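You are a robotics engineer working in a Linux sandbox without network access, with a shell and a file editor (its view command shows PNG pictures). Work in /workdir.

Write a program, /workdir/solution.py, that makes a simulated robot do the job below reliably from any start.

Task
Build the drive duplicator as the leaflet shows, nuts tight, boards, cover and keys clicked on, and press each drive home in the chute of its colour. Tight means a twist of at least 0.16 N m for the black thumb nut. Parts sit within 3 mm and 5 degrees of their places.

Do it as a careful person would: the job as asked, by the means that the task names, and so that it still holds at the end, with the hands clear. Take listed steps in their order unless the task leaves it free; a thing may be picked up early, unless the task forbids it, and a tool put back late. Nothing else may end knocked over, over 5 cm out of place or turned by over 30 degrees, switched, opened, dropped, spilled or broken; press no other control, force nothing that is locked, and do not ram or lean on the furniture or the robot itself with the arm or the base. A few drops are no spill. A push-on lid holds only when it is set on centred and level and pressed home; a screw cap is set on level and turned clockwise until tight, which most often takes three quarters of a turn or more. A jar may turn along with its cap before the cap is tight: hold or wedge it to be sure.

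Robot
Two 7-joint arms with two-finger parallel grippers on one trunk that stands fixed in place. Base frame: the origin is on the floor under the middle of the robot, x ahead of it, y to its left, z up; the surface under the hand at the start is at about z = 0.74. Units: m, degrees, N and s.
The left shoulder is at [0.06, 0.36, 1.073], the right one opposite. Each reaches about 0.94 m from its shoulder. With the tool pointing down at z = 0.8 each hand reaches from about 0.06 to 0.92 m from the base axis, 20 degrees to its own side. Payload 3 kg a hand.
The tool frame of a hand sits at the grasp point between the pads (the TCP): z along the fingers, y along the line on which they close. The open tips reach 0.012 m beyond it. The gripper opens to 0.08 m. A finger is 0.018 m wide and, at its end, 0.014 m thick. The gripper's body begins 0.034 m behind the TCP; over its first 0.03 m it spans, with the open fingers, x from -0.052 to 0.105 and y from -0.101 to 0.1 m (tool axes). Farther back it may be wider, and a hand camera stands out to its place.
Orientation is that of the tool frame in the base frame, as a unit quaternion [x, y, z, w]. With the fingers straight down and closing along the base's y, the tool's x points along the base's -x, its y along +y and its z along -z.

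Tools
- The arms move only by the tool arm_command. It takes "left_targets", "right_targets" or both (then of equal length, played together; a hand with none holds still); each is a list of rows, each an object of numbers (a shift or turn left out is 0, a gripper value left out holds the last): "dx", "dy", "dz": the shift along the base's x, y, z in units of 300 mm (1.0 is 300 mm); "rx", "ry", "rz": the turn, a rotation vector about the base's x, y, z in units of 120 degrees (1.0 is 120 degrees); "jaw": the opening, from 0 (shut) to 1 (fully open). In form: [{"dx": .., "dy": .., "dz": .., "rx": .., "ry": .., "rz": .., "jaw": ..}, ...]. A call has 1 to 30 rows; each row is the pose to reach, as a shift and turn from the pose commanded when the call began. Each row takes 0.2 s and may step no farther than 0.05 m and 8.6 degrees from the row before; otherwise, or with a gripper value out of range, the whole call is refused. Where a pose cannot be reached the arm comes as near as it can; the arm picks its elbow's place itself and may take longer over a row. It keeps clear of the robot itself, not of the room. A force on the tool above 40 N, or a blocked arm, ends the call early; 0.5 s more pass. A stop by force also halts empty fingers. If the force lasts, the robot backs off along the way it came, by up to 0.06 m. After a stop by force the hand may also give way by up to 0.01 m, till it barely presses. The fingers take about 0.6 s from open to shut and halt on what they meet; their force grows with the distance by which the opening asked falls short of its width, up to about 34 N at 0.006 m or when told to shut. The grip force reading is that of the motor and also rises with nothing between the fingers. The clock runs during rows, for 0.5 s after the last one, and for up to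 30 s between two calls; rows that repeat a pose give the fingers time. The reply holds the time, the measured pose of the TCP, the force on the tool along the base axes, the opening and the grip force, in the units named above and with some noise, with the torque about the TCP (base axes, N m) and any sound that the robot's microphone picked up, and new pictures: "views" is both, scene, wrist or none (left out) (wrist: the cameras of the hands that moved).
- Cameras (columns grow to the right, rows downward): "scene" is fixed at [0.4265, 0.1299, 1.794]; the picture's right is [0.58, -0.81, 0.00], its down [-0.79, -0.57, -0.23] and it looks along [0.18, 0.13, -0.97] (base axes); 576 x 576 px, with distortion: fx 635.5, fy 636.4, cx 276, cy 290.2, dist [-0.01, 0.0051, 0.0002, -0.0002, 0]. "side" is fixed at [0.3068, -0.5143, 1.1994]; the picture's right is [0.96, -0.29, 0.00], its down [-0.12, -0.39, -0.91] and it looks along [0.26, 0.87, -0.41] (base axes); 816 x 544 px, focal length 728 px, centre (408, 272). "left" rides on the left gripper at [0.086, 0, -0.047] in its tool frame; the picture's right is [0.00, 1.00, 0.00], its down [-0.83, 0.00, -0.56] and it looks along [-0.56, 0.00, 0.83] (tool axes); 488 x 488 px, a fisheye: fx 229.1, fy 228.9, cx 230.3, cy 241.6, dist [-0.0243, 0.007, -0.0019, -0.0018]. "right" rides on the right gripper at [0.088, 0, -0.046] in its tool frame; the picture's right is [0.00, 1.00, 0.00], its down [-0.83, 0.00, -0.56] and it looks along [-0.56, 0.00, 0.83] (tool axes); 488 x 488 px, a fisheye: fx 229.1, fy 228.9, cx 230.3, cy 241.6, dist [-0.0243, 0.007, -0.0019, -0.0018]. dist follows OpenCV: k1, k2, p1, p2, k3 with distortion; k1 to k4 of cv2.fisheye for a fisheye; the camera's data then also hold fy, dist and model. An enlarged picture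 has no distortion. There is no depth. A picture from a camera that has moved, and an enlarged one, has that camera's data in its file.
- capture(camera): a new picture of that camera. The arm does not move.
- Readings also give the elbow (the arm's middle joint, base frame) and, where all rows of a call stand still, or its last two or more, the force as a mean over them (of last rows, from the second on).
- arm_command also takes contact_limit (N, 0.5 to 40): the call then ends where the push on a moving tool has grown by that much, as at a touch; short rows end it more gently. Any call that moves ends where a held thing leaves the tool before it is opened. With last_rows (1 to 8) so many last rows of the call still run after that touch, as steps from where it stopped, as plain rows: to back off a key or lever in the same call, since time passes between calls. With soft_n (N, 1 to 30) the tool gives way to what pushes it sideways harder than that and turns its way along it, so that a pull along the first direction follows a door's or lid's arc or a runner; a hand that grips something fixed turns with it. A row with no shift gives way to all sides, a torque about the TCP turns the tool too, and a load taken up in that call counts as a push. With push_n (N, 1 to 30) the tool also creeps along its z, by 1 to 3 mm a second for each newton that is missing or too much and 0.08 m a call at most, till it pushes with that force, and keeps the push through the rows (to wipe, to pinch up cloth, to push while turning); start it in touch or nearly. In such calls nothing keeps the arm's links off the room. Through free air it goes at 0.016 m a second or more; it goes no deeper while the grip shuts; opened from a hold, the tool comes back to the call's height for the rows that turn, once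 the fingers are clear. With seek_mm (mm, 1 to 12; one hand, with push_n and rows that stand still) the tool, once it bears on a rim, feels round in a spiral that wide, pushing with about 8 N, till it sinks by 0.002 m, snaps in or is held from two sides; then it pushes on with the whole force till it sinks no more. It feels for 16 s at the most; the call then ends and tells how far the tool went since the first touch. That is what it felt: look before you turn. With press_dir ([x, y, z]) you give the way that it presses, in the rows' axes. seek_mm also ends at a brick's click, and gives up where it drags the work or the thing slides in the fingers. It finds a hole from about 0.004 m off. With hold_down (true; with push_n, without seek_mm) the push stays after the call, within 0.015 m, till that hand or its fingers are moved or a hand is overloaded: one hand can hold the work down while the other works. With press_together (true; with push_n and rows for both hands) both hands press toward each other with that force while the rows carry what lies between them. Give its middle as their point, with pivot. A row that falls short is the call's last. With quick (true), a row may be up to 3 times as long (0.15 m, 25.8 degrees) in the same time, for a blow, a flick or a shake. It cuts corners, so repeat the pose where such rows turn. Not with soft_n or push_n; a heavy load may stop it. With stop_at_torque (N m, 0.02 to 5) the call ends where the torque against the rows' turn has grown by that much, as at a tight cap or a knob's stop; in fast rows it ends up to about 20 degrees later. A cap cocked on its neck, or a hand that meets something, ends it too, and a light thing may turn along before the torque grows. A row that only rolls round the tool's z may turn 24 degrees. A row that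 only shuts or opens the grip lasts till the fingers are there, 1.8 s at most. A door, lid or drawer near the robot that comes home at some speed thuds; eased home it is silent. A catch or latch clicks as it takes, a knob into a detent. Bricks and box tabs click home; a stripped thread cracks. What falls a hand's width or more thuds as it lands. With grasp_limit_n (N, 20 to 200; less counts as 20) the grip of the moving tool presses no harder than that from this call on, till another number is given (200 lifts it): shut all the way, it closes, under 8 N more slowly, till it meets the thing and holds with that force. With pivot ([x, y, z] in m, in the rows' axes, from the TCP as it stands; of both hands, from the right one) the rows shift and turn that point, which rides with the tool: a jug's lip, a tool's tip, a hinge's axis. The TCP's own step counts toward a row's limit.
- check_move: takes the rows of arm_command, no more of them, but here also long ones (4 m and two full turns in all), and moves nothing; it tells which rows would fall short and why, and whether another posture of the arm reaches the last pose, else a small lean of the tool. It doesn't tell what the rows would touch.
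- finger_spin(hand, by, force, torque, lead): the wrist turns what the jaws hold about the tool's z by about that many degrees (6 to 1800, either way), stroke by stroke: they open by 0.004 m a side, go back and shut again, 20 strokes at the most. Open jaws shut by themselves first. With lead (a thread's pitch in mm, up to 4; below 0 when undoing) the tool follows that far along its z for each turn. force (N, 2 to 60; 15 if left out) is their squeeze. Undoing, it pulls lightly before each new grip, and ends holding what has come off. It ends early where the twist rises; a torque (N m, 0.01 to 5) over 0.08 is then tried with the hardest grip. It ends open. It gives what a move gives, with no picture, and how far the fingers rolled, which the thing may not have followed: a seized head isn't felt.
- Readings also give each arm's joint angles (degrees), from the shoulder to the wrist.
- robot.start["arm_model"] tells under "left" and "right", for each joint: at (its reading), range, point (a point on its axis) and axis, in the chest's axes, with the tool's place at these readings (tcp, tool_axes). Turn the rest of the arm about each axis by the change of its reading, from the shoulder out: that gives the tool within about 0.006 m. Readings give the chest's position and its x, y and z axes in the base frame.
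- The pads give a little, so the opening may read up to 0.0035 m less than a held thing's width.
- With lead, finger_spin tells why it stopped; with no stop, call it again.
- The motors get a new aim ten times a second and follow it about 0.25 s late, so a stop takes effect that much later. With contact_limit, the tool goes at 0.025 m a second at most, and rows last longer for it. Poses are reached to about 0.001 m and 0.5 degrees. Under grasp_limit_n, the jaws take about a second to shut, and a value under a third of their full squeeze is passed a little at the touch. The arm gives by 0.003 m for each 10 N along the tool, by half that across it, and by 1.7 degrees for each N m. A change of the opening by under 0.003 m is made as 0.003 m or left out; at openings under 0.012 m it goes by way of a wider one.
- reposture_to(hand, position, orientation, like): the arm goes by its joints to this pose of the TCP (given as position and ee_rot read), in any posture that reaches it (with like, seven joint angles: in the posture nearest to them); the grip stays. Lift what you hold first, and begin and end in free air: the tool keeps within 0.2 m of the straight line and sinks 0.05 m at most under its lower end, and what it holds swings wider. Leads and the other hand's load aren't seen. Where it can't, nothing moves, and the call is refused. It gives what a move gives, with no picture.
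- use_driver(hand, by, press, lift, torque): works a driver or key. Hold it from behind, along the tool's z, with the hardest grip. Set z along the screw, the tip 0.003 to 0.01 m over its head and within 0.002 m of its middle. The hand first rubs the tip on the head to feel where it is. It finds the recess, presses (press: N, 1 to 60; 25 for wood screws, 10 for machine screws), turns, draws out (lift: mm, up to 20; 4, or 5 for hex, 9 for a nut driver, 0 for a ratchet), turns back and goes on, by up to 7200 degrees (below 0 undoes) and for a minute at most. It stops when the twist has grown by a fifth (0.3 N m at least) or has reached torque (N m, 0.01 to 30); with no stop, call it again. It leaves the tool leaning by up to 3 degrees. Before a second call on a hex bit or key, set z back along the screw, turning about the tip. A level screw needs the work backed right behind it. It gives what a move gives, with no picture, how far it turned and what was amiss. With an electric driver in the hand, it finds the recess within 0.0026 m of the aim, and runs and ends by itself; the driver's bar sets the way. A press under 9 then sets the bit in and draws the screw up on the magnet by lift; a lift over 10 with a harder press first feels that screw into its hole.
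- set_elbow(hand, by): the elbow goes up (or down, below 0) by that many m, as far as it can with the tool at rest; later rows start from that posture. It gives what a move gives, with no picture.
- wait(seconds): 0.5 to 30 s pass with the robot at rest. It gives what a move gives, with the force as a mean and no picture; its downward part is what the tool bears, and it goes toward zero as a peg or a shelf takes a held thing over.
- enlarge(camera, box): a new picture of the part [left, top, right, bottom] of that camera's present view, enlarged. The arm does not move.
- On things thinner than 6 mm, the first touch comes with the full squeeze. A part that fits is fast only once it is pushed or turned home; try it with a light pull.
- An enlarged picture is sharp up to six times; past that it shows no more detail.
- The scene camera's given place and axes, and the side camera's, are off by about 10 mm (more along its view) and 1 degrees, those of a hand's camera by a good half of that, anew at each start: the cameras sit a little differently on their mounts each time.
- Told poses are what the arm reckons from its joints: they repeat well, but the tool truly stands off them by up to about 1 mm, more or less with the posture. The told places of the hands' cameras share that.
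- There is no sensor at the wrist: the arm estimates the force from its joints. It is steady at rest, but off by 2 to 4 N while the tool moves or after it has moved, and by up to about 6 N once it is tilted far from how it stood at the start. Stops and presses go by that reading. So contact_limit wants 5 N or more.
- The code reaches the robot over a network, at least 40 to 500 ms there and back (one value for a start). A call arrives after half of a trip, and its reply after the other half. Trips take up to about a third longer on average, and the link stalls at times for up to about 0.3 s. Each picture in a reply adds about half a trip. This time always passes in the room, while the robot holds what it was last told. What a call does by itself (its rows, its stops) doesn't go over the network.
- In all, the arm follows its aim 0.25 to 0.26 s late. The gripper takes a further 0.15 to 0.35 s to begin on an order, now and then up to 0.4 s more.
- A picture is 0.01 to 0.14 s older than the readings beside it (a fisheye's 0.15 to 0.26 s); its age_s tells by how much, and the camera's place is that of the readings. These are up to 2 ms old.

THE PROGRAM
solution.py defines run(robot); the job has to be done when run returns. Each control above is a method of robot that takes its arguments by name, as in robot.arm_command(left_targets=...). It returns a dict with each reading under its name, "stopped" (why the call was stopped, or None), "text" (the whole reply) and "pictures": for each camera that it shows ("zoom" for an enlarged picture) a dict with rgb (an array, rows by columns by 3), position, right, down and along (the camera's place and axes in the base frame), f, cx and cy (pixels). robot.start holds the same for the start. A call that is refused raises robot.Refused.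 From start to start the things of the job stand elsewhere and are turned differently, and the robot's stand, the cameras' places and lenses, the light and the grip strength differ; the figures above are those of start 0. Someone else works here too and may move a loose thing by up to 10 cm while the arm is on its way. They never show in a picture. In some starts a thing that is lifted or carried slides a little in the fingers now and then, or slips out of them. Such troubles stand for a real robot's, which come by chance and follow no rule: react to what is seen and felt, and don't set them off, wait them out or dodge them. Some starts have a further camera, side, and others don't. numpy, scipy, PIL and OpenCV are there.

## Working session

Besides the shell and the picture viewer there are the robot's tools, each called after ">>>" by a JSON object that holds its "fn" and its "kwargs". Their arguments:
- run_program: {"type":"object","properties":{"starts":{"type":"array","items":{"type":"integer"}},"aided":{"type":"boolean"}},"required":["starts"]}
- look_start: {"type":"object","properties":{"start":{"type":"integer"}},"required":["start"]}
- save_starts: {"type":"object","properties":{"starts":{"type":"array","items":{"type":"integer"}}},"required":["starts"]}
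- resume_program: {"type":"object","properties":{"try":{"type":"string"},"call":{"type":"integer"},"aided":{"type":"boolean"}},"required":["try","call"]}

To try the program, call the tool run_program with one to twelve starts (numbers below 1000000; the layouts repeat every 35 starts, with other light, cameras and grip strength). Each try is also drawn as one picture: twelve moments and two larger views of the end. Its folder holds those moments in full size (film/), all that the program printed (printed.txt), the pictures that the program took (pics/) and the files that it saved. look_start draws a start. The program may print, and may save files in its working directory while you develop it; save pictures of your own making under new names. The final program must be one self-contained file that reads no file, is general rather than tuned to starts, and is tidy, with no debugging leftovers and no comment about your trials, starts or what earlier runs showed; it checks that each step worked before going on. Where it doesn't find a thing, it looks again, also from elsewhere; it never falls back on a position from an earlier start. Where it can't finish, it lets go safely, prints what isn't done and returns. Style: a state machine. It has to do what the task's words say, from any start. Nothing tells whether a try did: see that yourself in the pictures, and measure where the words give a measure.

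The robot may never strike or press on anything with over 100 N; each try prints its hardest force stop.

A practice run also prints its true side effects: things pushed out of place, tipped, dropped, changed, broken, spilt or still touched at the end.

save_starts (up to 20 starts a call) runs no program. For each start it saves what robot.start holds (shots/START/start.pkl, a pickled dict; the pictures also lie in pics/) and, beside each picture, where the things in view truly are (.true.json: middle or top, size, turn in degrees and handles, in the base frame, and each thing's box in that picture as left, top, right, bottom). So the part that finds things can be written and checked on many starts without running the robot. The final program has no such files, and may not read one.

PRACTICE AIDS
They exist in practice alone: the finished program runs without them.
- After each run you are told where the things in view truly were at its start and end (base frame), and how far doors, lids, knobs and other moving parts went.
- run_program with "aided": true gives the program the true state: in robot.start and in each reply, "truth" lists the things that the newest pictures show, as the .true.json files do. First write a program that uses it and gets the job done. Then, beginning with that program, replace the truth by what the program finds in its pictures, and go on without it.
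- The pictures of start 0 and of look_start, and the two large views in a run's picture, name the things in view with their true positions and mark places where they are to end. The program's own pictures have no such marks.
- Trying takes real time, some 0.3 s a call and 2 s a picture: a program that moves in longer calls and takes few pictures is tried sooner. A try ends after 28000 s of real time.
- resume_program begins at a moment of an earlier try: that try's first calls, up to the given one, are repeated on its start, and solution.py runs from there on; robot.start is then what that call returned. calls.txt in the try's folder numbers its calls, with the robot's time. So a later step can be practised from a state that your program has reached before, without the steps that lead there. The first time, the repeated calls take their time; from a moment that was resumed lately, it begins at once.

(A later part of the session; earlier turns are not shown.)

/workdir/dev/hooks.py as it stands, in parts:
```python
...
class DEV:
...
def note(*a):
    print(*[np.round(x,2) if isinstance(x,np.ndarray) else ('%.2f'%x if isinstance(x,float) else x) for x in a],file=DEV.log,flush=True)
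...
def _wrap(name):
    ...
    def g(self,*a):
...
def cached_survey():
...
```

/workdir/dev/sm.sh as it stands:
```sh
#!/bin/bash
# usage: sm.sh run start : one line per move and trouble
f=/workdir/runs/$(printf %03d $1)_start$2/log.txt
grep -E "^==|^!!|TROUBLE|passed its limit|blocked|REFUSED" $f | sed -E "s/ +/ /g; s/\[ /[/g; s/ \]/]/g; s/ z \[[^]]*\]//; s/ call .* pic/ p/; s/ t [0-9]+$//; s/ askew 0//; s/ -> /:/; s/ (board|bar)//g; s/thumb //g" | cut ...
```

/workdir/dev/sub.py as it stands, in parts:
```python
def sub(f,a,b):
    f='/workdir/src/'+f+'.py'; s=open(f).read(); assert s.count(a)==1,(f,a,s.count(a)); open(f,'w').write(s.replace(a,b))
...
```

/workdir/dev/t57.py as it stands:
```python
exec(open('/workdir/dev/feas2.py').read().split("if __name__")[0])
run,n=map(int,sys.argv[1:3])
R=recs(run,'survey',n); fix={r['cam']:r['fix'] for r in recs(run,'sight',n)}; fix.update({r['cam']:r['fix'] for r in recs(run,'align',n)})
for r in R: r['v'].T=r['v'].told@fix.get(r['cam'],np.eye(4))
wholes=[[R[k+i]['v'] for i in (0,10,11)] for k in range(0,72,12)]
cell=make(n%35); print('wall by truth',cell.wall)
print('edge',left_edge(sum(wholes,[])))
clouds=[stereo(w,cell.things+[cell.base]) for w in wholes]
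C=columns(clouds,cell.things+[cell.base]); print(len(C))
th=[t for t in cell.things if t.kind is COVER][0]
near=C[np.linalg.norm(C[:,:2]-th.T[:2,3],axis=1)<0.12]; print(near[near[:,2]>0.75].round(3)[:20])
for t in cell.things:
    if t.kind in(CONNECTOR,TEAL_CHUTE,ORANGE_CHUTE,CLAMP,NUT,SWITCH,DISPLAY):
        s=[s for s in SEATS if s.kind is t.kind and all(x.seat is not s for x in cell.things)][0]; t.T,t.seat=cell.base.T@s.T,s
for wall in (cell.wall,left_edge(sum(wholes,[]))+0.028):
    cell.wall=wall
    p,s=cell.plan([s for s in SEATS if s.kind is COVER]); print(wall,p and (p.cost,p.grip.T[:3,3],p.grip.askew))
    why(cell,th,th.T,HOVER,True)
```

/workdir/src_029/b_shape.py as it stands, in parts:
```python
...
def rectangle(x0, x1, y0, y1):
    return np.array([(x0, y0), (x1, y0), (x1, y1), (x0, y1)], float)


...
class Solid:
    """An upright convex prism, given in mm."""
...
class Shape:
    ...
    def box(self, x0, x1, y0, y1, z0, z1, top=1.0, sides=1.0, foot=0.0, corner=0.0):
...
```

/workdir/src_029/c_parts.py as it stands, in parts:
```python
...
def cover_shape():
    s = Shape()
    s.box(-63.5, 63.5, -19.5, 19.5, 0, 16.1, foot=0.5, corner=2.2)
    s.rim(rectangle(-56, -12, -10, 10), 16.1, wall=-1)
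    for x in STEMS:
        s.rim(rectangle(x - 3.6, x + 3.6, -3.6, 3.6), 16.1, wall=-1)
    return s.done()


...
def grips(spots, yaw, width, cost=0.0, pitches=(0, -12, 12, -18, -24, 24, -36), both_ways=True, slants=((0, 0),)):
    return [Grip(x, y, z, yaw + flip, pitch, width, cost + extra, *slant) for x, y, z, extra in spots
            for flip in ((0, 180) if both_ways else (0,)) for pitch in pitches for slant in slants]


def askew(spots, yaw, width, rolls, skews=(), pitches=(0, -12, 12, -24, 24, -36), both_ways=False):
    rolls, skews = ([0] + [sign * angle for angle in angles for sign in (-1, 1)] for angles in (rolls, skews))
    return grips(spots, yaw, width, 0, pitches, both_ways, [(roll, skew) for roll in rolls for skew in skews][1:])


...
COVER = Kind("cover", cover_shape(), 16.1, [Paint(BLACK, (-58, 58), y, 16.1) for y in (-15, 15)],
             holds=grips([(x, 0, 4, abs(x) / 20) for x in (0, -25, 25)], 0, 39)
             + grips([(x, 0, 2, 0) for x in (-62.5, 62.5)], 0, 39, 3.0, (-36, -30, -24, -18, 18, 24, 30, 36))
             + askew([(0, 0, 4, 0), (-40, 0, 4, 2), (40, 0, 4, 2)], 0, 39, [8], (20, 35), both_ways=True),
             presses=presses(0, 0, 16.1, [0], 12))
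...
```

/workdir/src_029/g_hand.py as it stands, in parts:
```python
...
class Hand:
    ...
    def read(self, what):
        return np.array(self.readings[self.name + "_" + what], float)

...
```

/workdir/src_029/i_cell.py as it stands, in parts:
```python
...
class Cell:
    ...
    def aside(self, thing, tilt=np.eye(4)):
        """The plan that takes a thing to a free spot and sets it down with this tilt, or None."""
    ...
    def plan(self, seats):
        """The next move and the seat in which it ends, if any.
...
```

View /workdir/v/a.png

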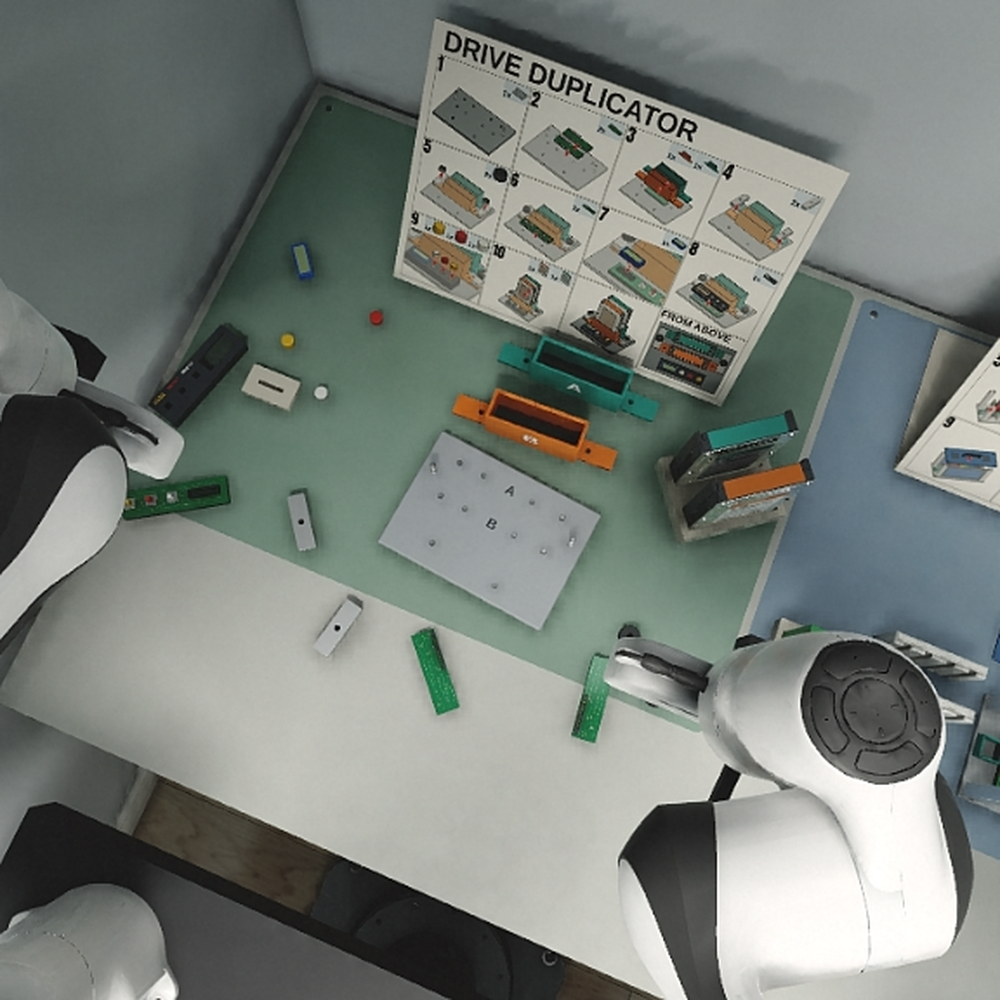

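```bash
cd /workdir && cat src/b_shape.py; grep -n "def tool_down" -A6 src/*.py; diff <(grep -n "COVER = " -A5 src_026/c_parts.py) <(grep -n "COVER = " -A5 src/c_parts.py); cat dev/e13.py dev/e10.py
```

```text
# ---------------------------------------------------------------- shapes

def rectangle(x0, x1, y0, y1):
    return np.array([(x0, y0), (x1, y0), (x1, y1), (x0, y1)], float)


def circle(x, y, r, n):
    a = np.arange(n) * 2 * np.pi / n
    return np.stack([x + r * np.cos(a), y + r * np.sin(a)], -1)


class Solid:
    """An upright convex prism, given in mm."""

    def __init__(self, outline, z0, z1):
        outline = np.asarray(outline, float) * MM
        d = unit(np.roll(outline, -1, 0) - outline)
        n = np.stack([d[:, 1], -d[:, 0], 0 * d[:, 0]], -1)
        self.normals = np.vstack([n, UP, -UP])
        self.offsets = np.r_[np.sum(n[:, :2] * outline, 1), z1 * MM, -z0 * MM]
        self.corners = np.array([(*p, z * MM) for z in (z0, z1) for p in outline])

    def moved(self, T):
        other = copy.copy(self)
        other.normals, other.corners = self.normals @ T[:3, :3].T, apply(T, self.corners)
        other.offsets = self.offsets + other.normals @ T[:3, 3]
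        return other

    def skin(self):
        """Points on the top and down the corners, close enough that no finger passes between them."""
        foot, top = np.split(self.corners, 2)
        lines = [(p, q, 3 * MM) for p, q in zip(top, np.roll(top, -1, 0))]
        lines += [(p, q, 8 * MM) for p, q in zip(top, foot)][::max(1, len(top) // 4)]
        points = [np.linspace(p, q, math.ceil(np.linalg.norm(q - p) / gap), endpoint=False) for p, q, gap in lines]
        x, y = (np.arange(top[:, i].min() + 5 * MM, top[:, i].max(), 9 * MM) for i in (0, 1))
        grid = np.stack([*np.meshgrid(x, y), np.full((len(y), len(x)), top[0, 2])], -1).reshape(-1, 3)
        return np.vstack(points + [grid[self.distance(grid) < 0.1 * MM]])

    def distance(self, points):
        """A lower bound of the distance of these points, negative inside."""
        d = points @ self.normals.T - self.offsets
        side, height = d[:, :-2].max(1), d[:, -2:].max(1)
        return np.where((side > 0) & (height > 0), np.hypot(side, height), np.maximum(side, height))


class Shape:
    """The solids of a thing and the edges by which it is seen, given in mm and kept in m."""

    def __init__(self, pitch=1.0):
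        self.solids, self.rows, self.pitch = [], [], pitch

    def edge(self, p, q, a, b, radius=0.0, weight=1.0):
        """The edge p-q between faces with the normals a and b. A rounded one is given by its axis."""
        p, q = np.array(p, float), np.array(q, float)
        n = max(1, round(np.linalg.norm(q - p) / self.pitch))
        for s in (np.arange(n) + 0.5) / n:
            self.rows.append([*(p + s * (q - p)) * MM, *unit(q - p), *a, *b, radius * MM, weight])

    def rim(self, outline, z, face=1, wall=1, trim=0.6, radius=0.0, weight=1.0):
        """The edges round a level face that looks up (1) or down (-1); wall is -1 round a hole."""
        for p, q in zip(outline, np.roll(outline, -1, 0)):
            d = unit(q - p)
            n = wall * np.array([d[1], -d[0], 0])
            inward = -radius * (n + face * UP)
            self.edge(np.r_[p + trim * d, z] + inward, np.r_[q - trim * d, z] + inward, face * UP, n,
                      radius, weight)

    def ring(self, x, y, r, z, face=1, wall=1, radius=0.0, weight=1.0):
        n = max(12, round(2 * np.pi * r / self.pitch))
        for c, s in circle(0, 0, 1, n):
            out = wall * np.array([c, s, 0])
            p = np.array([x + r * c, y + r * s, z]) - radius * (out + face * UP)
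            self.rows.append([*p * MM, -s, c, 0, *(face * UP), *out, radius * MM, weight])

    def uprights(self, outline, z0, z1, radius=0.0, weight=1.0):
        d = unit(np.roll(outline, -1, 0) - outline)
        n = np.stack([d[:, 1], -d[:, 0], 0 * d[:, 0]], -1)
        for p, a, b in zip(outline, np.roll(n, 1, 0), n):
            p = p - radius * (a + b)[:2]
            self.edge((*p, z0 + 0.5), (*p, z1 - 0.5), a, b, radius, weight)

    def box(self, x0, x1, y0, y1, z0, z1, top=1.0, sides=1.0, foot=0.0, corner=0.0):
        outline = rectangle(x0, x1, y0, y1)
        cut = 0.55 * corner + 0.01
        self.solids.append(Solid([(x0 + cut, y0), (x1 - cut, y0), (x1, y0 + cut), (x1, y1 - cut), (x1 - cut, y1),
                                  (x0 + cut, y1), (x0, y1 - cut), (x0, y0 + cut)] if corner else outline, z0, z1))
        if top:
            self.rim(outline, z1, trim=corner + 0.6, weight=top)
        if foot:
            self.rim(outline, z0, face=-1, trim=corner + 0.6, weight=foot)
        if sides:
            self.uprights(outline, z0, z1, corner, sides)

    def cylinder(self, x, y, r, z0, z1, top=1.0, sides=1.0, foot=0.0):
        self.solids.append(Solid(circle(x, y, r, 12), z0, z1))
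        if top:
            self.ring(x, y, r, z1, weight=top)
        if foot:
            self.ring(x, y, r, z0, face=-1, weight=foot)
        if sides:
            self.uprights(rectangle(x - r, x + r, y - r, y + r), z0, z1, r, sides)

    def add(self, other, T, weight=1.0):
        """Takes in another shape that stands at the pose T."""
        self.solids += [solid.moved(T) for solid in other.solids]
        turned = [v @ T[:3, :3].T for v in (other.along, other.a, other.b)]
        if weight:
            self.rows += list(np.column_stack([apply(T, other.point), *turned, other.radius, weight * other.weight]))

    def done(self):
        rows = np.array(self.rows).reshape(-1, 14)
        self.point, self.along, self.a, self.b = (rows[:, i:i + 3] for i in (0, 3, 6, 9))
        self.radius, self.weight = rows[:, 12], rows[:, 13]
        faces = np.arange(max(len(s.offsets) for s in self.solids))
        self.normals = np.array([s.normals.take(faces, 0, mode="clip") for s in self.solids])
        self.offsets = np.array([s.offsets.take(faces, mode="clip") for s in self.solids])
        self.centres = np.array([s.corners.mean(0) for s in self.solids])
        self.radii = np.array([np.linalg.norm(s.corners - s.corners.mean(0), axis=1).max() for s in self.solids])
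        corners = np.vstack([s.corners for s in self.solids])
        self.low, self.high = corners.min(0), corners.max(0)
        self.middle = (self.low + self.high) / 2
        self.corners = np.array([(x, y, z) for x in (self.low[0], self.high[0])
                                 for y in (self.low[1], self.high[1]) for z in (self.low[2], self.high[2])])
        return self

    def skin(self):
        return np.vstack([solid.skin() for solid in self.solids])

    def hides(self, points, eye, grow):
        """Which of these points lie behind the solids, grown by grow, as seen from eye."""
        sight = unit(eye - points)
        ahead = np.maximum(sight @ self.centres.T - np.sum(sight * points, 1, keepdims=True), 0)
        i, j = np.nonzero(cdist(points, self.centres, "sqeuclidean") - ahead ** 2 < (self.radii + 2 * grow) ** 2)
        normals = self.normals[j]
        room = self.offsets[j] + grow - np.einsum("kfc,kc->kf", normals, points[i])
        rate = np.einsum("kfc,kc->kf", normals, eye - points[i])
        t = room / np.where(np.abs(rate) < 1e-12, 1e-12, rate)
        enter, leave = np.where(rate < 0, t, 0).max(1), np.where(rate >= 0, t, 1).min(1)
        hidden = np.zeros(len(points), bool)
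        hidden[i[np.maximum(enter, 0) < np.minimum(leave, 1)]] = True
        return hidden

    def facing(self, eye):
        """Which edge points face eye (in the shape's frame), and where they are as seen from there."""
        sight = eye - self.point
        sight -= self.along * np.sum(sight * self.along, 1, keepdims=True)
        far = np.linalg.norm(sight, axis=1, keepdims=True) + 1e-9
        sight /= far
        fa, fb = np.sum(sight * self.a, 1), np.sum(sight * self.b, 1)
        out = np.cross(self.along, sight)
        out *= np.sign(np.sum(out * (self.a + self.b), 1, keepdims=True))
        seen = np.where(self.radius > 0, fa * fb < 0, np.maximum(fa, fb) > 0.08)
        return seen, self.point + self.radius[:, None] * unit(out + sight * self.radius[:, None] / far)

    def visible(self, eye):
        """The numbers and places of the edge points that are seen from eye."""
        seen, points = self.facing(eye)
        index = np.flatnonzero(seen)
        index = index[~self.hides(points[index], eye, -0.2 * MM)]
        return index, points[index]
src/a_core.py:97:def tool_down(yaw, pitch=0.0):
src/a_core.py-98-    """Fingers down, turned by yaw; a positive pitch swings the tips away from the camera's side."""
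src/a_core.py-99-    return rot_z(yaw) @ rot_y(-pitch) @ DOWN
src/a_core.py-100-
src/a_core.py-101-
src/a_core.py-102-# ---------------------------------------------------------------- pictures
src/a_core.py-103-
cached_survey()
LEAFLET[:]=[LEAFLET[0][:1],LEAFLET[2],LEAFLET[4],LEAFLET[5],LEAFLET[7][:2]]
_carry=Job.carry; DROPPED={}
def carry(self):
    hand,th,cell=self.hand,self.thing,self.cell; k=th.kind; rng=np.random.default_rng(int(abs(cell.base.T[0,3])*1e5)+len(DROPPED))
    key=(k,self.seat)
    if self.seat and key not in DROPPED and sum(d[0] is k for d in DROPPED)<len([s for st in LEAFLET for s in st if s.kind is k]):
        DROPPED[key]=1; DEV.tag='drop'
        onbase=k in (CONNECTOR,SWITCH) or (k is WHITE_KEY)
        if onbase:
            at=cell.base.T@place(rng.uniform(-30,30)+(95 if k is CONNECTOR else 0),rng.uniform(-10,20)*(k is not SWITCH)-(70 if k is SWITCH else 0),0)
            goal=pose(at[:3,3]+(0,0,0.05 if k is not WHITE_KEY else 0.04),self.plan.goal[:3,:3]@rot_z(rng.uniform(-15,15)))
            cell.go_over(hand,goal@inv(hand.hold),self.plan.last); hand.move(goal@inv(hand.hold))
            hand.descend(shifted(goal@inv(hand.hold),-0.03*UP))
        else:
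            for places in cell.free_places(th):
                way=Approach(hand,[hand.grip],places,cell.obstacles(th),60*MM,False,[]); plan=cheapest(th,[way],[way])
                if plan: break
            goal=shifted(plan.goal@inv(hand.hold),rng.uniform(35,60)*MM*UP)
            cell.go_over(hand,goal,plan.last); hand.move(goal)
            across=hand.grip.width>0.04 or k.round
            lean=rot_y(-55*np.sign(1)) if across else rot_x(rng.choice([-1,1])*38)
            if across:
                p=math.degrees(math.asin(np.clip(goal[2,0],-1,1))); lean=rot_y(p-58)
                if (goal[:3,:3]@lean)[2,0]<0: lean=rot_y(58-p)
            hand.move(shifted(goal@pose(R=lean),0.025*UP*(not across)))
        hand.move(hand.width+8*MM,rest=3); hand.lift(0.05); hand.move(0,rest=2)
        raise Trouble('DROPPED '+k.name)
    return _carry(self)
carry.__name__='carry'; Job.carry=carry; _wrap('carry')
cached_survey()
```

```bash
cd /workdir && cat dev/sub.py dev/ld.py dev/build.py && python3 - <<'E'
exec(open('/workdir/dev/sub.py').read())
sub('c_parts','''    s.box(-63.5, 63.5, -19.5, 19.5, 0, 16.1, foot=0.5, corner=2.2)
''','''    s.box(-63.5, 63.5, -19.5, 19.5, 0, 16.1, foot=0.5, corner=2.2)
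    s.solids = [Solid(rectangle(*span), 0, 16.1) for span in (
        (-63.5, -56, -18.3, 18.3), (-62.3, -12, -19.5, -10), (-62.3, -12, 10, 19.5), (-12, 62.3, -19.5, 19.5),
        (62.3, 63.5, -18.3, 18.3))]
''')
sub('c_parts','''             + askew([(0, 0, 4, 0), (-40, 0, 4, 2), (40, 0, 4, 2)], 0, 39, [8], (20, 35), both_ways=True),''',
'''             + grips([(-59.75, y, 10.5, 0) for y in (-4.5, 4.5)], 90, 7.5, 8.0, (-36, -27, 27, 36))
             + askew([(0, 0, 4, 0)], 0, 39, [8], (20, 35), both_ways=True),''')
E
sed -i 's/^    p,s=cell.plan/    p,s=cell.plan/' dev/t57.py; OMP_NUM_THREADS=1 timeout 500 python3 dev/t57.py 28 34 2>&1 | tail -4
```

```text
def sub(f,a,b):
    f='/workdir/src/'+f+'.py'; s=open(f).read(); assert s.count(a)==1,(f,a,s.count(a)); open(f,'w').write(s.replace(a,b))
def between(f,a,b,new):
    f='/workdir/src/'+f+'.py'; s=open(f).read(); assert s.count(a)==1,(f,a,s.count(a)); i=s.index(a); j=s.index(b,i); open(f,'w').write(s[:i]+new+s[j:])
import sys,glob,pickle
sys.path.insert(0,'/workdir/dev')
for _p in sorted(glob.glob('/workdir/src/*.py')):
    exec(compile(open(_p).read(),_p,'exec'))
from mont import mont
np.set_printoptions(precision=3,suppress=True,linewidth=170)
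def recs(run,pat='*',start='*'):
    out=[]
    for f in sorted(glob.glob(f'/workdir/runs/{int(run):03d}_start{start}/p[0-9]*_{pat}.pkl')):
        r=pickle.load(open(f,'rb'))
        if r['pic']['rgb'].ndim<3: r['pic']['rgb']=cv2.imdecode(r['pic']['rgb'],1)
        r['v']=View(r['pic'])
        if 'fix' in r: r['v'].T=r['v'].told@r['fix']; r['v'].tool=r['tool']; r['v'].screens=[(PALM if a else FINGER,T,g) for a,T,g in r['screens']]
        r['tag']=r['tag']; r['n']=int(f.split('/')[-1][1:].split('_')[0]); out.append(r)
    return out
def bgr(v): return np.ascontiguousarray((v.rgb if hasattr(v,'rgb') else v)[...,::-1])
def lab(im,t):
    im=im.copy(); cv2.putText(im,str(t),(3,14),0,0.5,(255,0,255),1); return im
def draw(v,items,im=None,match=False):
    im=bgr(v).copy() if im is None else im
    for shape,T,*scr in items:
        o=Outline(v,shape,T,scr[0] if scr else (),most=3000)
        if len(o.index)<1: continue
        o.match(max(2,0.5*o.scale))
        for u,f,t in zip(o.uv,o.offset,o.trust):
            ok=abs(f)<0.7+0.25*o.scale and t>0.3
            x,y=int(round(u[0])),int(round(u[1]))
            im[y:y+1,x:x+1]=(255,0,255) if ok else (0,255,255)
    return im
def ortho(v,T,x0,x1,y0,y1,z,res,grid=5,plane='xy'):
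    xs=np.arange(x0,x1,res);ys=np.arange(y1,y0,-res);X,Y=np.meshgrid(xs,ys);Z=np.full(X.shape,z)
    G=np.stack({'xy':[X,Y,Z],'xz':[X,Z,Y],'yz':[Z,X,Y]}[plane],-1)*MM
    uv=v.project(apply(T,G)).astype(np.float32)
    im=cv2.remap(bgr(v),uv[...,0],uv[...,1],cv2.INTER_CUBIC)
    im=(255*(im/255.)**0.75).astype(np.uint8)
    if grid:
        for x in np.arange(math.ceil(x0/grid)*grid,x1,grid):
            for y in np.arange(math.ceil(y0/grid)*grid,y1,grid):
                cv2.drawMarker(im,(int(round((x-x0)/res)),int(round((y1-y)/res))),(255,0,255),cv2.MARKER_CROSS,3)
            if x%(2*grid)==0: cv2.putText(im,'%g'%x,(int((x-x0)/res)-8,im.shape[0]-3),0,0.4,(255,0,255),1)
        for y in np.arange(math.ceil(y0/grid)*grid,y1,grid): cv2.putText(im,'%g'%y,(0,int((y1-y)/res)+4),0,0.4,(255,0,255),1)
    return im
def truthpose(r,name,k=0):
    t=[t for t in r['truth'] if t['name']==name][k]
    return pose([*t['centre'][:2],t['foot_top_z'][0]],rot_z(t['yaw']))
import sys,glob
parts=sorted(glob.glob('/workdir/src/*.py'))
if len(sys.argv)>1:
    parts=parts+['/workdir/dev/hooks.py']+[a for a in sys.argv[1:] if a.endswith('.py')]
open('/workdir/solution.py','w').write('\n\n'.join(open(p).read().strip('\n')+'\n' for p in parts))
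0.5940000000000001 (np.float64(27.024346459662247), array([-0.06 ,  0.003,  0.025]), False)
    pick cover [0.667 0.541] yaw 165 far [0.633, 1.086] n 203 ok 2
       left links 67 hand 4 [-60.   3.  25.] w8 [ 0.16  0.57 -0.81] [('wall', 4), ('cover', 5)]
       left links 52 hand 4 [-60.   1.  25.] w8 [ 0.12  0.44 -0.89] [('cover', 4), ('white key', 8)]
```

```bash
cd /workdir && cat > dev/e14.py <<'E'
cached_survey()
COVER.grips=[g for g in COVER.grips if g.width<0.01]
def choose(self):
    self.hand, self.thing, self.attempts = None, None, 0
    th=[t for t in self.cell.things if t.kind is COVER][0]
    if th.relays>=2 or self.setbacks>1: return self.finish
    self.plan,self.seat=self.cell.aside(th),None
    if not self.plan: note('!! no plan'); return self.finish
    self.hand, self.thing = self.plan.hand, self.plan.thing
    return self.sight
Job.choose=choose; _wrap('choose')
E
python3 dev/build.py dev/e14.py
```

```text
(no output)
```

>>> {"fn": "run_program", "kwargs": {"starts": [34,1,6], "aided": true}}

```text
start 34: the program crashed; ended at 15 s after 28 calls; force stops 0; side effects: none; picture: runs/030_start34/film.png
truly, at the start (base frame, m): duplicator base middle [0.628, 0.157, 0.759], turned -96.0 degrees; orange drive chute middle [0.754, 0.153, 0.766], turned -88.0 degrees; teal drive chute middle [0.831, 0.129, 0.766], turned 90.0 degrees; clamp bar middle [0.552, 0.355, 0.747], turned 127.0 degrees; clamp bar middle [0.46, 0.268, 0.747], turned -102.0 degrees; connector board middle [0.498, -0.019, 0.747], turned 6.0 degrees; target drive middle [0.748, -0.082, 0.817], turned -54.0 degrees; connector board middle [0.458, 0.152, 0.747], turned -138.0 degrees; source drive middle [0.79, -0.051, 0.817], turned -54.0 degrees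; black thumb nut middle [0.575, -0.031, 0.746], turned -84.0 degrees; black thumb nut middle [0.526, -0.08, 0.746], turned 80.0 degrees; switch board middle [0.523, 0.501, 0.751], turned 122.0 degrees; display module middle [0.843, 0.49, 0.748], turned 38.0 degrees; switch cover middle [0.664, 0.54, 0.748], turned 165.0 degrees; white key cap middle [0.701, 0.4, 0.746], turned 61.0 degrees; red key cap middle [0.812, 0.38, 0.746], turned 22.0 degrees
truly, at the end (base frame, m): duplicator base middle [0.628, 0.157, 0.759], turned -96.0 degrees; orange drive chute middle [0.754, 0.153, 0.766], turned -88.0 degrees; teal drive chute middle [0.831, 0.129, 0.766], turned 90.0 degrees; clamp bar middle [0.552, 0.355, 0.747], turned 127.0 degrees; clamp bar middle [0.46, 0.268, 0.747], turned -102.0 degrees; connector board middle [0.498, -0.019, 0.747], turned 6.0 degrees; target drive middle [0.748, -0.082, 0.817], turned -54.0 degrees; connector board middle [0.458, 0.152, 0.747], turned -138.0 degrees; source drive middle [0.79, -0.051, 0.817], turned -54.0 degrees; black thumb nut middle [0.575, -0.031, 0.746], turned -84.0 degrees; black thumb nut middle [0.526, -0.08, 0.746], turned 80.0 degrees; switch board middle [0.523, 0.501, 0.751], turned 122.0 degrees; display module middle [0.843, 0.49, 0.748], turned 38.0 degrees; switch cover middle [0.664, 0.54, 0.748], turned 165.0 degrees; white key cap middle [0.701, 0.4, 0.746], turned 61.0 degrees; red key cap middle [0.812, 0.38, 0.746], turned 22.0 degrees
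Traceback (most recent call last):
  File "solution.py", line 2346, in run
    Job(robot).run()
    ~~~~~~~~~~~~~~^^
  File "solution.py", line 2043, in run
    state = state()
  File "solution.py", line 2444, in recover
    try: return _recover(self)
                ~~~~~~~~^^^^^^
  File "solution.py", line 2397, in g
    try: return f(self,*a)
                ~^^^^^^^^^
  File "solution.py", line 2313, in recover
    cell.refresh((self.hand.pose if self.hand else cell.base.T)[:2, 3])
    ~~~~~~~~~~~~^^^^^^^^^^^^^^^^^^^^^^^^^^^^^^^^^^^^^^^^^^^^^^^^^^^^^^^
  File "solution.py", line 1856, in refresh
    self.gather(stations, spot)
    ~~~~~~~~~~~^^^^^^^^^^^^^^^^
  File "solution.py", line 1770, in gather
    for thing in choose(sightings, self.missing(), taken):
                 ~~~~~~^^^^^^^^^^^^^^^^^^^^^^^^^^^^^^^^^^
TypeError: choose() takes 1 positional argument but 3 were given

start 1: the program ran to its end; ended at 49 s after 35 calls; force stops 0; side effects: none; picture: runs/030_start1/film.png
truly, at the start (base frame, m): duplicator base middle [0.68, 0.134, 0.759], turned -92.0 degrees; orange drive chute middle [0.81, 0.105, 0.766], turned -92.0 degrees; teal drive chute middle [0.868, 0.083, 0.766], turned -89.0 degrees; clamp bar middle [0.775, 0.327, 0.747], turned 164.0 degrees; clamp bar middle [0.824, 0.479, 0.747], turned -25.0 degrees; connector board middle [0.518, -0.105, 0.747], turned 140.0 degrees; target drive middle [0.809, -0.122, 0.817], turned -73.0 degrees; connector board middle [0.524, 0.032, 0.747], turned -107.0 degrees; source drive middle [0.858, -0.107, 0.817], turned -73.0 degrees; black thumb nut middle [0.719, -0.058, 0.746], turned -22.0 degrees; black thumb nut middle [0.814, -0.241, 0.746], turned 39.0 degrees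; switch board middle [0.535, 0.313, 0.751], turned -155.0 degrees; display module middle [0.64, 0.418, 0.748], turned -58.0 degrees; switch cover middle [0.527, 0.185, 0.748], turned -90.0 degrees; white key cap middle [0.821, 0.375, 0.746], turned 112.0 degrees; red key cap middle [0.704, 0.338, 0.746], turned -166.0 degrees
truly, at the end (base frame, m): duplicator base middle [0.68, 0.134, 0.759], turned -92.0 degrees; orange drive chute middle [0.81, 0.105, 0.766], turned -92.0 degrees; teal drive chute middle [0.868, 0.083, 0.766], turned -89.0 degrees; clamp bar middle [0.775, 0.327, 0.747], turned 164.0 degrees; clamp bar middle [0.824, 0.479, 0.747], turned -25.0 degrees; connector board middle [0.518, -0.105, 0.747], turned 140.0 degrees; target drive middle [0.809, -0.122, 0.817], turned -73.0 degrees; connector board middle [0.524, 0.032, 0.747], turned -107.0 degrees; source drive middle [0.858, -0.107, 0.817], turned -73.0 degrees; black thumb nut middle [0.719, -0.058, 0.746], turned -22.0 degrees; black thumb nut middle [0.814, -0.241, 0.746], turned 39.0 degrees; switch board middle [0.535, 0.313, 0.751], turned -155.0 degrees; display module middle [0.64, 0.418, 0.748], turned -58.0 degrees; switch cover middle [0.441, 0.161, 0.748], turned -135.0 degrees; white key cap middle [0.821, 0.375, 0.746], turned 112.0 degrees; red key cap middle [0.704, 0.338, 0.746], turned -166.0 degrees
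Stopped: None
Not done: rear connector board, front connector board, teal chute, orange chute, left clamp bar, right clamp bar, left thumb nut, right thumb nut, switch board, display, cover, white key, red key, yellow key, teal drive, orange drive

start 6: the program ran to its end; ended at 57 s after 40 calls; force stops 0; side effects: none; picture: runs/030_start6/film.png
truly, at the start (base frame, m): duplicator base middle [0.591, 0.118, 0.759], turned -95.0 degrees; orange drive chute middle [0.727, 0.111, 0.766], turned -83.0 degrees; teal drive chute middle [0.81, 0.119, 0.766], turned -79.0 degrees; clamp bar middle [0.814, 0.363, 0.747], turned -174.0 degrees; clamp bar middle [0.705, 0.265, 0.747], turned -75.0 degrees; connector board middle [0.564, -0.118, 0.747], turned 61.0 degrees; target drive middle [0.742, -0.098, 0.817], turned -94.0 degrees; connector board middle [0.439, 0.091, 0.747], turned -44.0 degrees; source drive middle [0.793, -0.102, 0.817], turned -94.0 degrees; black thumb nut middle [0.461, 0.017, 0.746], turned -126.0 degrees; black thumb nut middle [0.664, -0.144, 0.746], turned 114.0 degrees; switch board middle [0.385, 0.37, 0.751], turned -1.0 degrees; display module middle [0.745, 0.325, 0.748], turned -94.0 degrees; switch cover middle [0.572, 0.325, 0.748], turned 93.0 degrees; white key cap middle [0.638, -0.074, 0.746], turned 5.0 degrees; red key cap middle [0.416, 0.254, 0.746], turned -48.0 degrees
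truly, at the end (base frame, m): duplicator base middle [0.591, 0.118, 0.759], turned -95.0 degrees; orange drive chute middle [0.727, 0.111, 0.766], turned -83.0 degrees; teal drive chute middle [0.81, 0.119, 0.766], turned -79.0 degrees; clamp bar middle [0.814, 0.363, 0.747], turned -174.0 degrees; clamp bar middle [0.705, 0.265, 0.747], turned -75.0 degrees; connector board middle [0.564, -0.118, 0.747], turned 61.0 degrees; target drive middle [0.742, -0.098, 0.817], turned -94.0 degrees; connector board middle [0.439, 0.091, 0.747], turned -44.0 degrees; source drive middle [0.793, -0.102, 0.817], turned -94.0 degrees; black thumb nut middle [0.461, 0.017, 0.746], turned -126.0 degrees; black thumb nut middle [0.664, -0.144, 0.746], turned 114.0 degrees; switch board middle [0.385, 0.37, 0.751], turned -1.0 degrees; display module middle [0.745, 0.325, 0.748], turned -94.0 degrees; switch cover middle [0.421, -0.099, 0.748], turned 45.0 degrees; white key cap middle [0.638, -0.074, 0.746], turned 5.0 degrees; red key cap middle [0.416, 0.254, 0.746], turned -48.0 degrees
Stopped: None
Not done: rear connector board, front connector board, teal chute, orange chute, left clamp bar, right clamp bar, left thumb nut, right thumb nut, switch board, display, cover, white key, red key, yellow key, teal drive, orange drive
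```

```bash
cd /workdir && for s in 34 1 6; do echo "--- $s"; cut -c1-190 runs/030_start$s/log.txt | head -40; done
```

```text
--- 34
== cover -> spot left cost 12.35 w 7.50 at [-60.   3.  25.] z [-0.   -0.59 -0.81] askew 0 call 0 pic 0 t 0
   #1 2.2 r repo  [ 379.6 -280.9 1095.2] F [ 2. -1.  0.] w79.9 g0 
   #2 4.2 r repo  [ 249.6 -479.9 1180. ] F [ 0.6 -0.7  0.3] w79.9 g0 
!! TROUBLE in sight : no clear way was found for the left arm
   #5 8.4 l repo  [ 551.7  421.6 1066.5] F [-1.7  1.9 -0.2] w79.9 g0 
   #17 12.6 l repo  [ 461.1  361.7 1066.4] F [0.1 3.  0.6] w79.9 g0 
!! EXCEPTION in recover : TypeError('choose() takes 1 positional argument but 3 were given') Traceback (most recent call last):
  File "solution.py", line 2397, in g
    try: return f(self,*a)
                ~^^^^^^^^^
  File "solution.py", line 2313, in recover
    cell.refresh((self.hand.pose if self.hand else cell.base.T)[:2, 3])
    ~~~~~~~~~~~~^^^^^^^^^^^^^^^^^^^^^^^^^^^^^^^^^^^^^^^^^^^^^^^^^^^^^^^
  File "solution.py", line 1856, in refresh
    self.gather(stations, spot)
    ~~~~~~~~~~~^^^^^^^^^^^^^^^^
  File "solution.py", line 1770, in gather
    for thing in choose(sightings, self.missing(), taken):
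                 ~~~~~~^^^^^^^^^^^^^^^^^^^^^^^^^^^^^^^^^^
TypeError: choose() takes 1 positional argument but 3 were given

!! after recover: [('switch cover', [664, 540, 748], 165.0, 0)] missing ['cover']
--- 1
== cover -> spot left cost 11.21 w 7.50 at [-60.   3.  25.] z [-0.   -0.59 -0.81] askew 0 call 0 pic 0 t 0
   #1 2.3 r repo  [ 249.4 -479.8 1179.5] F [ 0.3 -0.2  0.5] w79.9 g0 
   #2 4.4 l repo  [530.5 245.7 819.6] F [-0.4 -0.1 -1.2] w79.9 g0 
   #3 6.6 l arm_  [530.6 246.  819.7] F [-0.3 -0.2 -1.2] w18.0 g0 
  sight 0.97 0.74 true-est [ 0.3  0.2 -0.7] y-0.0 foot0.0
  level true-est [0.1 0.5 0. ] y-0.0 foot0.0 inB [ -45.6 -154.7    0. ] y2.0
   #5 8.0 l arm_  [530.1 244.5 819.6] F [-0.6  0.  -1.4] w18.0 g0 
   #6 11.6 l arm_ {'contact_limit': 7.0} [529.5 244.  766. ] F [-0.6 -1.3 -0.2] w18.0 g0 
   #7 13.1 l arm_  [529.5 244.  766. ] F [-0.8 -1.4 -0.2] w6.7 g33 
   #8 14.2 l arm_  [529.2 244.2 820.4] F [-0.4 -1.  -2.3] w6.7 g33 
   #9 15.7 l repo  [486.  200.8 784.7] F [ 0.6 -0.4 -1.6] w6.7 g33 
  down 0.92 [-0.16  0.45  0.11  0.38 -0.17  0.31] true-est [-0.   0.5 -1.1] y0.2 foot19.0 inB [ -18.7 -238.8   19. ] y-43.0
   #13 18.7 l arm_  [484.5 200.2 784.5] F [ 2.1 -0.5 -1. ] w6.7 g33 
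   #14 20.9 l arm_ {'contact_limit': 7.0} [484.1 200.3 765.8] F [ 0.3 -0.6  0.6] w6.7 g33  STOP: stopped in row 6 (left hand): the force on the tool changed by as much as was asked; the c
   #15 22.2 l arm_  [484.  200.3 765.8] F [-0.1 -0.4 -0.1] w17.8 g0 
   #16 23.4 l arm_  [486.3 198.6 769. ] F [-0.4 -0.5 -2.3] w17.8 g0 
   #17 24.5 l arm_  [486.  198.2 824.3] F [-0.3 -1.  -2.1] w17.8 g0 
== cover -> spot left cost 11.22 w 7.50 at [-60.   3.  25.] z [-0.   -0.59 -0.81] askew 0 call 17 pic 3 t 15
   #18 25.7 l repo  [485.2 200.4 819.7] F [ 0.1 -1.7  0.2] w17.8 g0 
   #19 26.8 l arm_  [485.4 200.2 819.9] F [ 0.3 -1.6  0.4] w17.8 g0 
  sight 0.96 0.73 true-est [-0.1  0.5 -0.6] y0.0 foot0.0
  level true-est [-0.   0.8  0. ] y0.0 foot0.0 inB [ -17.6 -240.8    0. ] y-43.0
   #21 28.2 l arm_  [484.4 199.8 819.9] F [ 0.9 -1.3 -0.2] w17.8 g0 
   #22 31.8 l arm_ {'contact_limit': 7.0} [484.1 200.1 764.5] F [ 0.9 -0.8  0.4] w17.8 g0 
   #23 33.1 l arm_  [484.1 200.  765.6] F [ 0.3 -0.5  2.4] w6.7 g33 
   #24 34.2 l arm_  [483.7 200.5 819.8] F [ 1.1 -1.5 -3.1] w6.7 g33 
   #25 35.3 l repo  [485.2 200.5 784.6] F [-0.9 -0.5 -2. ] w6.7 g33 
  down 0.98 [ 0.02  0.18  0.17  0.23 -0.05  0.09] true-est [-0.1  0.8 -1.1] y-0.0 foot19.0 inB [ -18.6 -239.8   19. ] y-43.0
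   #29 38.5 l arm_  [485.1 200.5 784.8] F [-0.5 -0.8 -2.2] w6.7 g32 
   #30 40.8 l arm_ {'contact_limit': 7.0} [485.1 200.5 765.4] F [-0.4 -1.1 -0.1] w6.7 g34  STOP: stopped in row 6 (left hand): the force on the tool changed by as much as was asked; the c
   #31 42.3 l arm_  [485.1 200.5 765.4] F [-0.3 -1.2 -0.5] w17.8 g0 
   #32 43.4 l arm_  [487.1 198.3 768.3] F [-0.4 -0.1 -2.7] w17.8 g0 
   #33 44.6 l arm_  [487.  198.7 823.5] F [ 1.4 -1.6 -2.4] w17.8 g0 
   #34 47.1 l repo  [ 368.   290.  1021.6] F [ 0.9 -2.7 -2.2] w17.8 g0 
   #35 49.2 l repo  [ 249.7  379.9 1220. ] F [ 0.4 -0.6 -1.8] w17.8 g0 
--- 6
== cover -> spot left cost 11.21 w 7.50 at [-60.  -3.  25.] z [ 0.    0.59 -0.81] askew 0 call 0 pic 0 t 0
   #1 2.2 r repo  [ 425.  -310.  1127.3] F [-0.5  0.5  1.4] w79.9 g0 
   #2 4.2 r repo  [ 249.9 -480.  1180.2] F [ 0.6 -0.5  0.6] w79.9 g0 
   #3 6.8 l repo  [576.5 265.9 820.1] F [-0.1 -0.8 -1. ] w79.9 g0 
   #4 8.3 l arm_  [576.5 266.  820.2] F [-0.2 -0.8 -1. ] w17.3 g0 
  sight 0.98 0.73 true-est [ 0.9 -0.5 -0.2] y-0.3 foot0.0
  level true-est [ 0.9 -0.6  0. ] y-0.3 foot0.0 inB [-204.6  -37.     0. ] y-172.0
   #6 9.5 l arm_  [577.3 266.5 820.1] F [-0.1 -1.5 -1.3] w17.3 g0 
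   #7 13.0 l arm_ {'contact_limit': 7.0} [577.7 266.7 765.2] F [ 0.4 -0.3 -0.8] w17.3 g0 
   #8 14.5 l arm_  [577.7 266.7 765.2] F [ 0.4 -0.2 -0.8] w6.8 g37 
   #9 15.5 l arm_  [576.8 266.5 820.3] F [ 0.  -0.4 -2.1] w6.8 g37 
   #10 17.9 l repo  [479.1  62.3 825.1] F [ 0.8  0.5 -0.5] w6.8 g37 
   #11 19.5 l repo  [ 381.4 -143.5  829.9] F [-0.3 -1.  -1.5] w6.8 g37 
   #12 21.2 l repo  [ 380.9 -144.   784.3] F [-0.7 -0.2  0.1] w6.8 g37 
  down 0.90 [ 0.13  0.22 -0.05 -0.08 -0.16 -0.06] true-est [-0.4 -0.3 -0.9] y-0.1 foot19.0 inB [ 232.  -150.4   19. ] y140.0
   #16 23.9 l arm_  [ 381.5 -143.3  784.6] F [-1.5  0.3 -0.8] w6.8 g37 
   #17 26.4 l arm_ {'contact_limit': 7.0} [ 382.2 -144.1  765.1] F [0.4 0.2 0.8] w6.8 g37  STOP: stopped in row 6 (left hand): the force on the tool changed by as much as was asked; the c
   #18 27.7 l arm_  [ 382.1 -144.1  765.1] F [0.4 0.2 0.6] w17.7 g0 
   #19 28.6 l arm_  [ 383.  -145.5  768.2] F [-0.9  0.1  0.2] w17.7 g0 
   #20 29.6 l arm_  [ 383.  -145.1  823.1] F [-0.6 -0.3 -0.4] w17.7 g0 
== cover -> spot left cost 11.22 w 7.50 at [-60.  -3.  25.] z [ 0.    0.59 -0.81] askew 0 call 20 pic 3 t 18
   #21 30.7 l repo  [ 380.9 -144.5  820.9] F [-0.6  0.3 -0.3] w17.7 g0 
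   #22 31.8 l arm_  [ 380.7 -144.1  820.6] F [-0.1  0.8 -0.7] w17.7 g0 
  sight 0.95 0.72 true-est [ 0.7  0.5 -0.1] y0.4 foot0.0
  level true-est [0.6 0.4 0. ] y0.4 foot0.0 inB [ 231.8 -148.4    0. ] y140.0
   #24 33.0 l arm_  [ 382.6 -142.8  820.4] F [-1.  -1.2 -0.3] w17.7 g0 
   #25 36.5 l arm_ {'contact_limit': 7.0} [ 382.3 -143.6  765.2] F [-0.5 -0.5 -0.1] w17.7 g0 
   #26 37.8 l arm_  [ 382.3 -143.5  765.2] F [-0.6 -0.6 -0.3] w6.8 g37 
   #27 38.8 l arm_  [ 382.6 -142.7  819.9] F [ 0.  -0.2  0. ] w6.8 g37 
   #28 39.8 l repo  [ 381.2 -144.3  786.2] F [ 1.  -0.4  0.1] w6.8 g37 
  down 0.91 [-0.11  0.2  -0.28  0.02  0.12 -0.13] true-est [-0.2  0.1 -0.2] y-0.1 foot20.0 inB [ 231.9 -149.4   20. ] y140.0
   #32 42.6 l arm_  [ 380.6 -143.5  785.1] F [0.  0.4 0.1] w6.8 g37 
   #33 44.9 l arm_ {'contact_limit': 7.0} [ 381.1 -143.8  765.2] F [-0.4  1.   0.4] w6.8 g37  STOP: stopped in row 6 (left hand): the force on the tool changed by as much as was asked; the c
   #34 46.4 l arm_  [ 380.5 -143.   765.4] F [-0.6  0.5  0.5] w17.7 g0 
   #35 47.4 l arm_  [ 383.  -144.9  768.1] F [-0.4 -0.3  0.2] w17.7 g0 
   #36 48.4 l arm_  [ 382.5 -144.6  822.8] F [ 0.5 -0.9 -1.2] w17.7 g0 
   #37 51.0 l repo  [489.9 -23.2 993.1] F [ 0.6 -2.  -0.9] w17.7 g0 
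   #38 52.4 l repo  [ 596.5   97.5 1162. ] F [-0.1 -0.4 -1.2] w17.7 g0 
   #39 55.4 l repo  [ 423.8  238.4 1191.1] F [ 0.9 -0.1  0.3] w17.7 g0 
   #40 57.4 l repo  [ 250.3  380.3 1220.4] F [-0.1 -1.1 -0.5] w17.7 g0 
```

```bash
cd /workdir && sed -i 's/^def choose(self)/def choose2(self)/; s/Job.choose=choose;/Job.choose=choose2;/' dev/e14.py; cat src/e_arm.py; dev/sm.sh 28 28 160 | tail -22
```

```text
# ---------------------------------------------------------------- the arm's joints and links

class Arm:
    """One arm's kinematics. Its methods take and give many postures (rows of seven angles in degrees) at once."""

    def __init__(self, hand, start):
        model = start["arm_model"][hand]
        chest = pose(start["chest position"], np.array(start["chest axes"]).T)
        self.side = 1 if hand == "left" else -1
        self.zero = np.array(model["at"], float)
        self.low, self.high = np.array(model["range"], float).T
        self.axis = unit(np.array(model["axis"]) @ chest[:3, :3].T)
        self.point = apply(chest, model["point"])
        u, _, vt = np.linalg.svd(np.array(model["tool_axes"]).T)
        self.tool = chest @ pose(model["tcp"], u @ vt)
        self.shoulder = self.point[0]

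    def chain(self, q):
        """The joints' places, their axes and the tool's pose."""
        turn = np.radians(np.atleast_2d(q) - self.zero)
        R, p = np.tile(np.eye(3), (len(turn), 1, 1)), np.zeros((len(turn), 3))
        places, axes = [], []
        for axis, point, angle in zip(self.axis, self.point, turn.T[:, :, None, None]):
            places.append(R @ point + p)
            axes.append(R @ axis)
            K = np.cross(np.eye(3), axis)
            R = R @ (np.eye(3) + np.sin(angle) * K + (1 - np.cos(angle)) * (K @ K))
            p = places[-1] - R @ point
        T = np.tile(np.eye(4), (len(turn), 1, 1))
        T[:, :3, :3], T[:, :3, 3] = R, p
        return np.stack(places, 1), np.stack(axes, 1), T @ self.tool

    def solve(self, poses, seed=None):
        """Postures with the elbow up that reach these poses, and by how many degrees they stay off the joints' ends."""
        poses = np.asarray(poses).reshape(-1, 4, 4)
        if seed is None:
            out = poses[:, :3, 3] - 0.21 * poses[:, :3, 2] - self.shoulder
            bearing = np.degrees(np.arctan2(out[:, 1], out[:, 0]))
            across = poses[:, :3, 1] - poses[:, :3, 2] * (poses[:, 2, 1] / (poses[:, 2, 2] - 1))[:, None]
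            yaw = np.degrees(np.arctan2(-across[:, 0], across[:, 1]))
            q = np.tile([0.0, 10, 0, 110, 0, 60, 0], (len(poses), 1))
            q[:, 0], q[:, 6] = -self.side * bearing, wrap(self.side * (yaw - bearing) + 45) - 45
        else:
            q = np.array(np.broadcast_to(seed, (len(poses), 7)), float)
        for _ in range(20):
            places, axes, T = self.chain(q)
            turn = Rotation.from_matrix(poses[:, :3, :3] @ T[:, :3, :3].transpose(0, 2, 1)).as_rotvec()
            miss = np.hstack([poses[:, :3, 3] - T[:, :3, 3], 0.3 * turn])
            if np.abs(miss).max() < 0.02 * MM:
                break
            J = np.concatenate([np.cross(axes, T[:, None, :3, 3] - places), 0.3 * axes], 2)
            inverse = J @ np.linalg.inv(J.transpose(0, 2, 1) @ J + 5e-5 * np.eye(6))
            step = (inverse @ miss[:, :, None])[:, :, 0]
            idle = unit(np.eye(7)[2] - (inverse @ J[:, 2, :, None])[:, :, 0])
            slope = np.sum(idle * SPRINGS * (np.radians(q) + step), 1) / (np.sum(idle ** 2 * SPRINGS, 1) + 0.2)
            step -= idle * slope[:, None]
            q += np.degrees(step / np.maximum(1, 2.5 * np.abs(step).max(1, keepdims=True)))
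            q[:, 3] = np.maximum(q[:, 3], STRETCHED)
        ends = np.minimum(q - self.low, self.high - q)
        ends[:, 3] = np.minimum(ends[:, 3], q[:, 3] - STRETCHED)
        return q, np.where(np.abs(miss).max(1) < 0.5 * MM, ends.min(1), -1.0)

    def spheres(self, q):
        """Centres of the spheres that hold the links from the elbow to the flange; LINK_RADII has their radii."""
        places, axes, T = self.chain(q)
        elbow, wrist, pin = places[:, 3], places[:, 5], axes[:, 3]
        along, bulge = -self.side * axes[:, 4], -self.side * axes[:, 5]
        z = T[:, :3, 2]
        flange = T[:, :3, 3] - 0.207 * z
        return np.stack([elbow + 0.05 * pin, elbow - 0.05 * pin, wrist - 0.3 * along, wrist - 0.22 * along,
                         wrist - 0.17 * along + 0.05 * bulge, wrist - 0.11 * along + 0.085 * bulge,
                         wrist - 0.06 * along + 0.09 * bulge, wrist + 0.075 * bulge, wrist,
                         flange - 0.035 * z, flange + 0.02 * z, flange + 0.07 * z], 1), T


STRETCHED = 28.0
SPRINGS = np.array([0, 0, 1, 0, 0.15, 0, 0])
LINK_RADII = np.array([60, 60, 65, 65, 50, 40, 42, 60, 60, 52, 52, 52]) * MM
== orange chute:orange chute left cost 0.29 w 35.00 at [0. 0. 48.] p 126
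== teal chute:teal chute left cost 1.22 w 4.00 at [2. -16. 51.] p 138
== clamp:right clamp left cost 2.05 w 64.00 at [0. 0. 19.] p 152
== clamp:left clamp left cost 2.10 w 64.00 at [0. 0. 19.] p 163
== nut:right nut left cost 0.29 w 23.50 at [0. 0. 14.] p 168
== nut:spot right cost 8.24 w 23.50 at [-3. 0. 16.] p 182
== nut:left nut left cost 0.47 w 23.50 at [0. 0. 14.] p 184
== switch:switch left cost 3.98 w 52.60 at [26. -2. 28.] p 193
== display:display left cost 0.87 w 18.00 at [0. 0. 20.] p 203
== cover:spot left cost 28.85 w 39.00 at [-42. 0. 17.] askew 20 p 219
== cover:cover left cost 7.69 w 39.00 at [68. 0. 16.] p 222
== red key:red key right cost 0.72 w 15.00 at [0. 0. 14.] p 234
== yellow key:yellow key right cost 0.77 w 15.00 at [0. 0. 14.] p 245
== white key:white key left cost 1.03 w 15.00 at [0. 0. 14.] p 256
!! TROUBLE in pick : the fingers did not get hold of the white key
!! TROUBLE in recover : no clear way was found for the left arm
!! after recover: [('white key cap', [758, 547, 746], -111.0, 0)] missing ['white key']
!! examine white key [757. 547.] 277:True white key z0.0 t0 y-0 true [(0, -111.0, 6)] 0s
!! after recover: [('white key cap', [758, 547, 746], -111.0, 0)] missing []
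== white key:white key left cost 3.06 w 15.00 at [-5. 0. 16.] p 277
== orange drive:orange drive right cost 0.44 w 26.00 at [0. 0. 138.] p 288
== teal drive:teal drive right cost 4.19 w 26.00 at [4. -0. 140.] p 297
```

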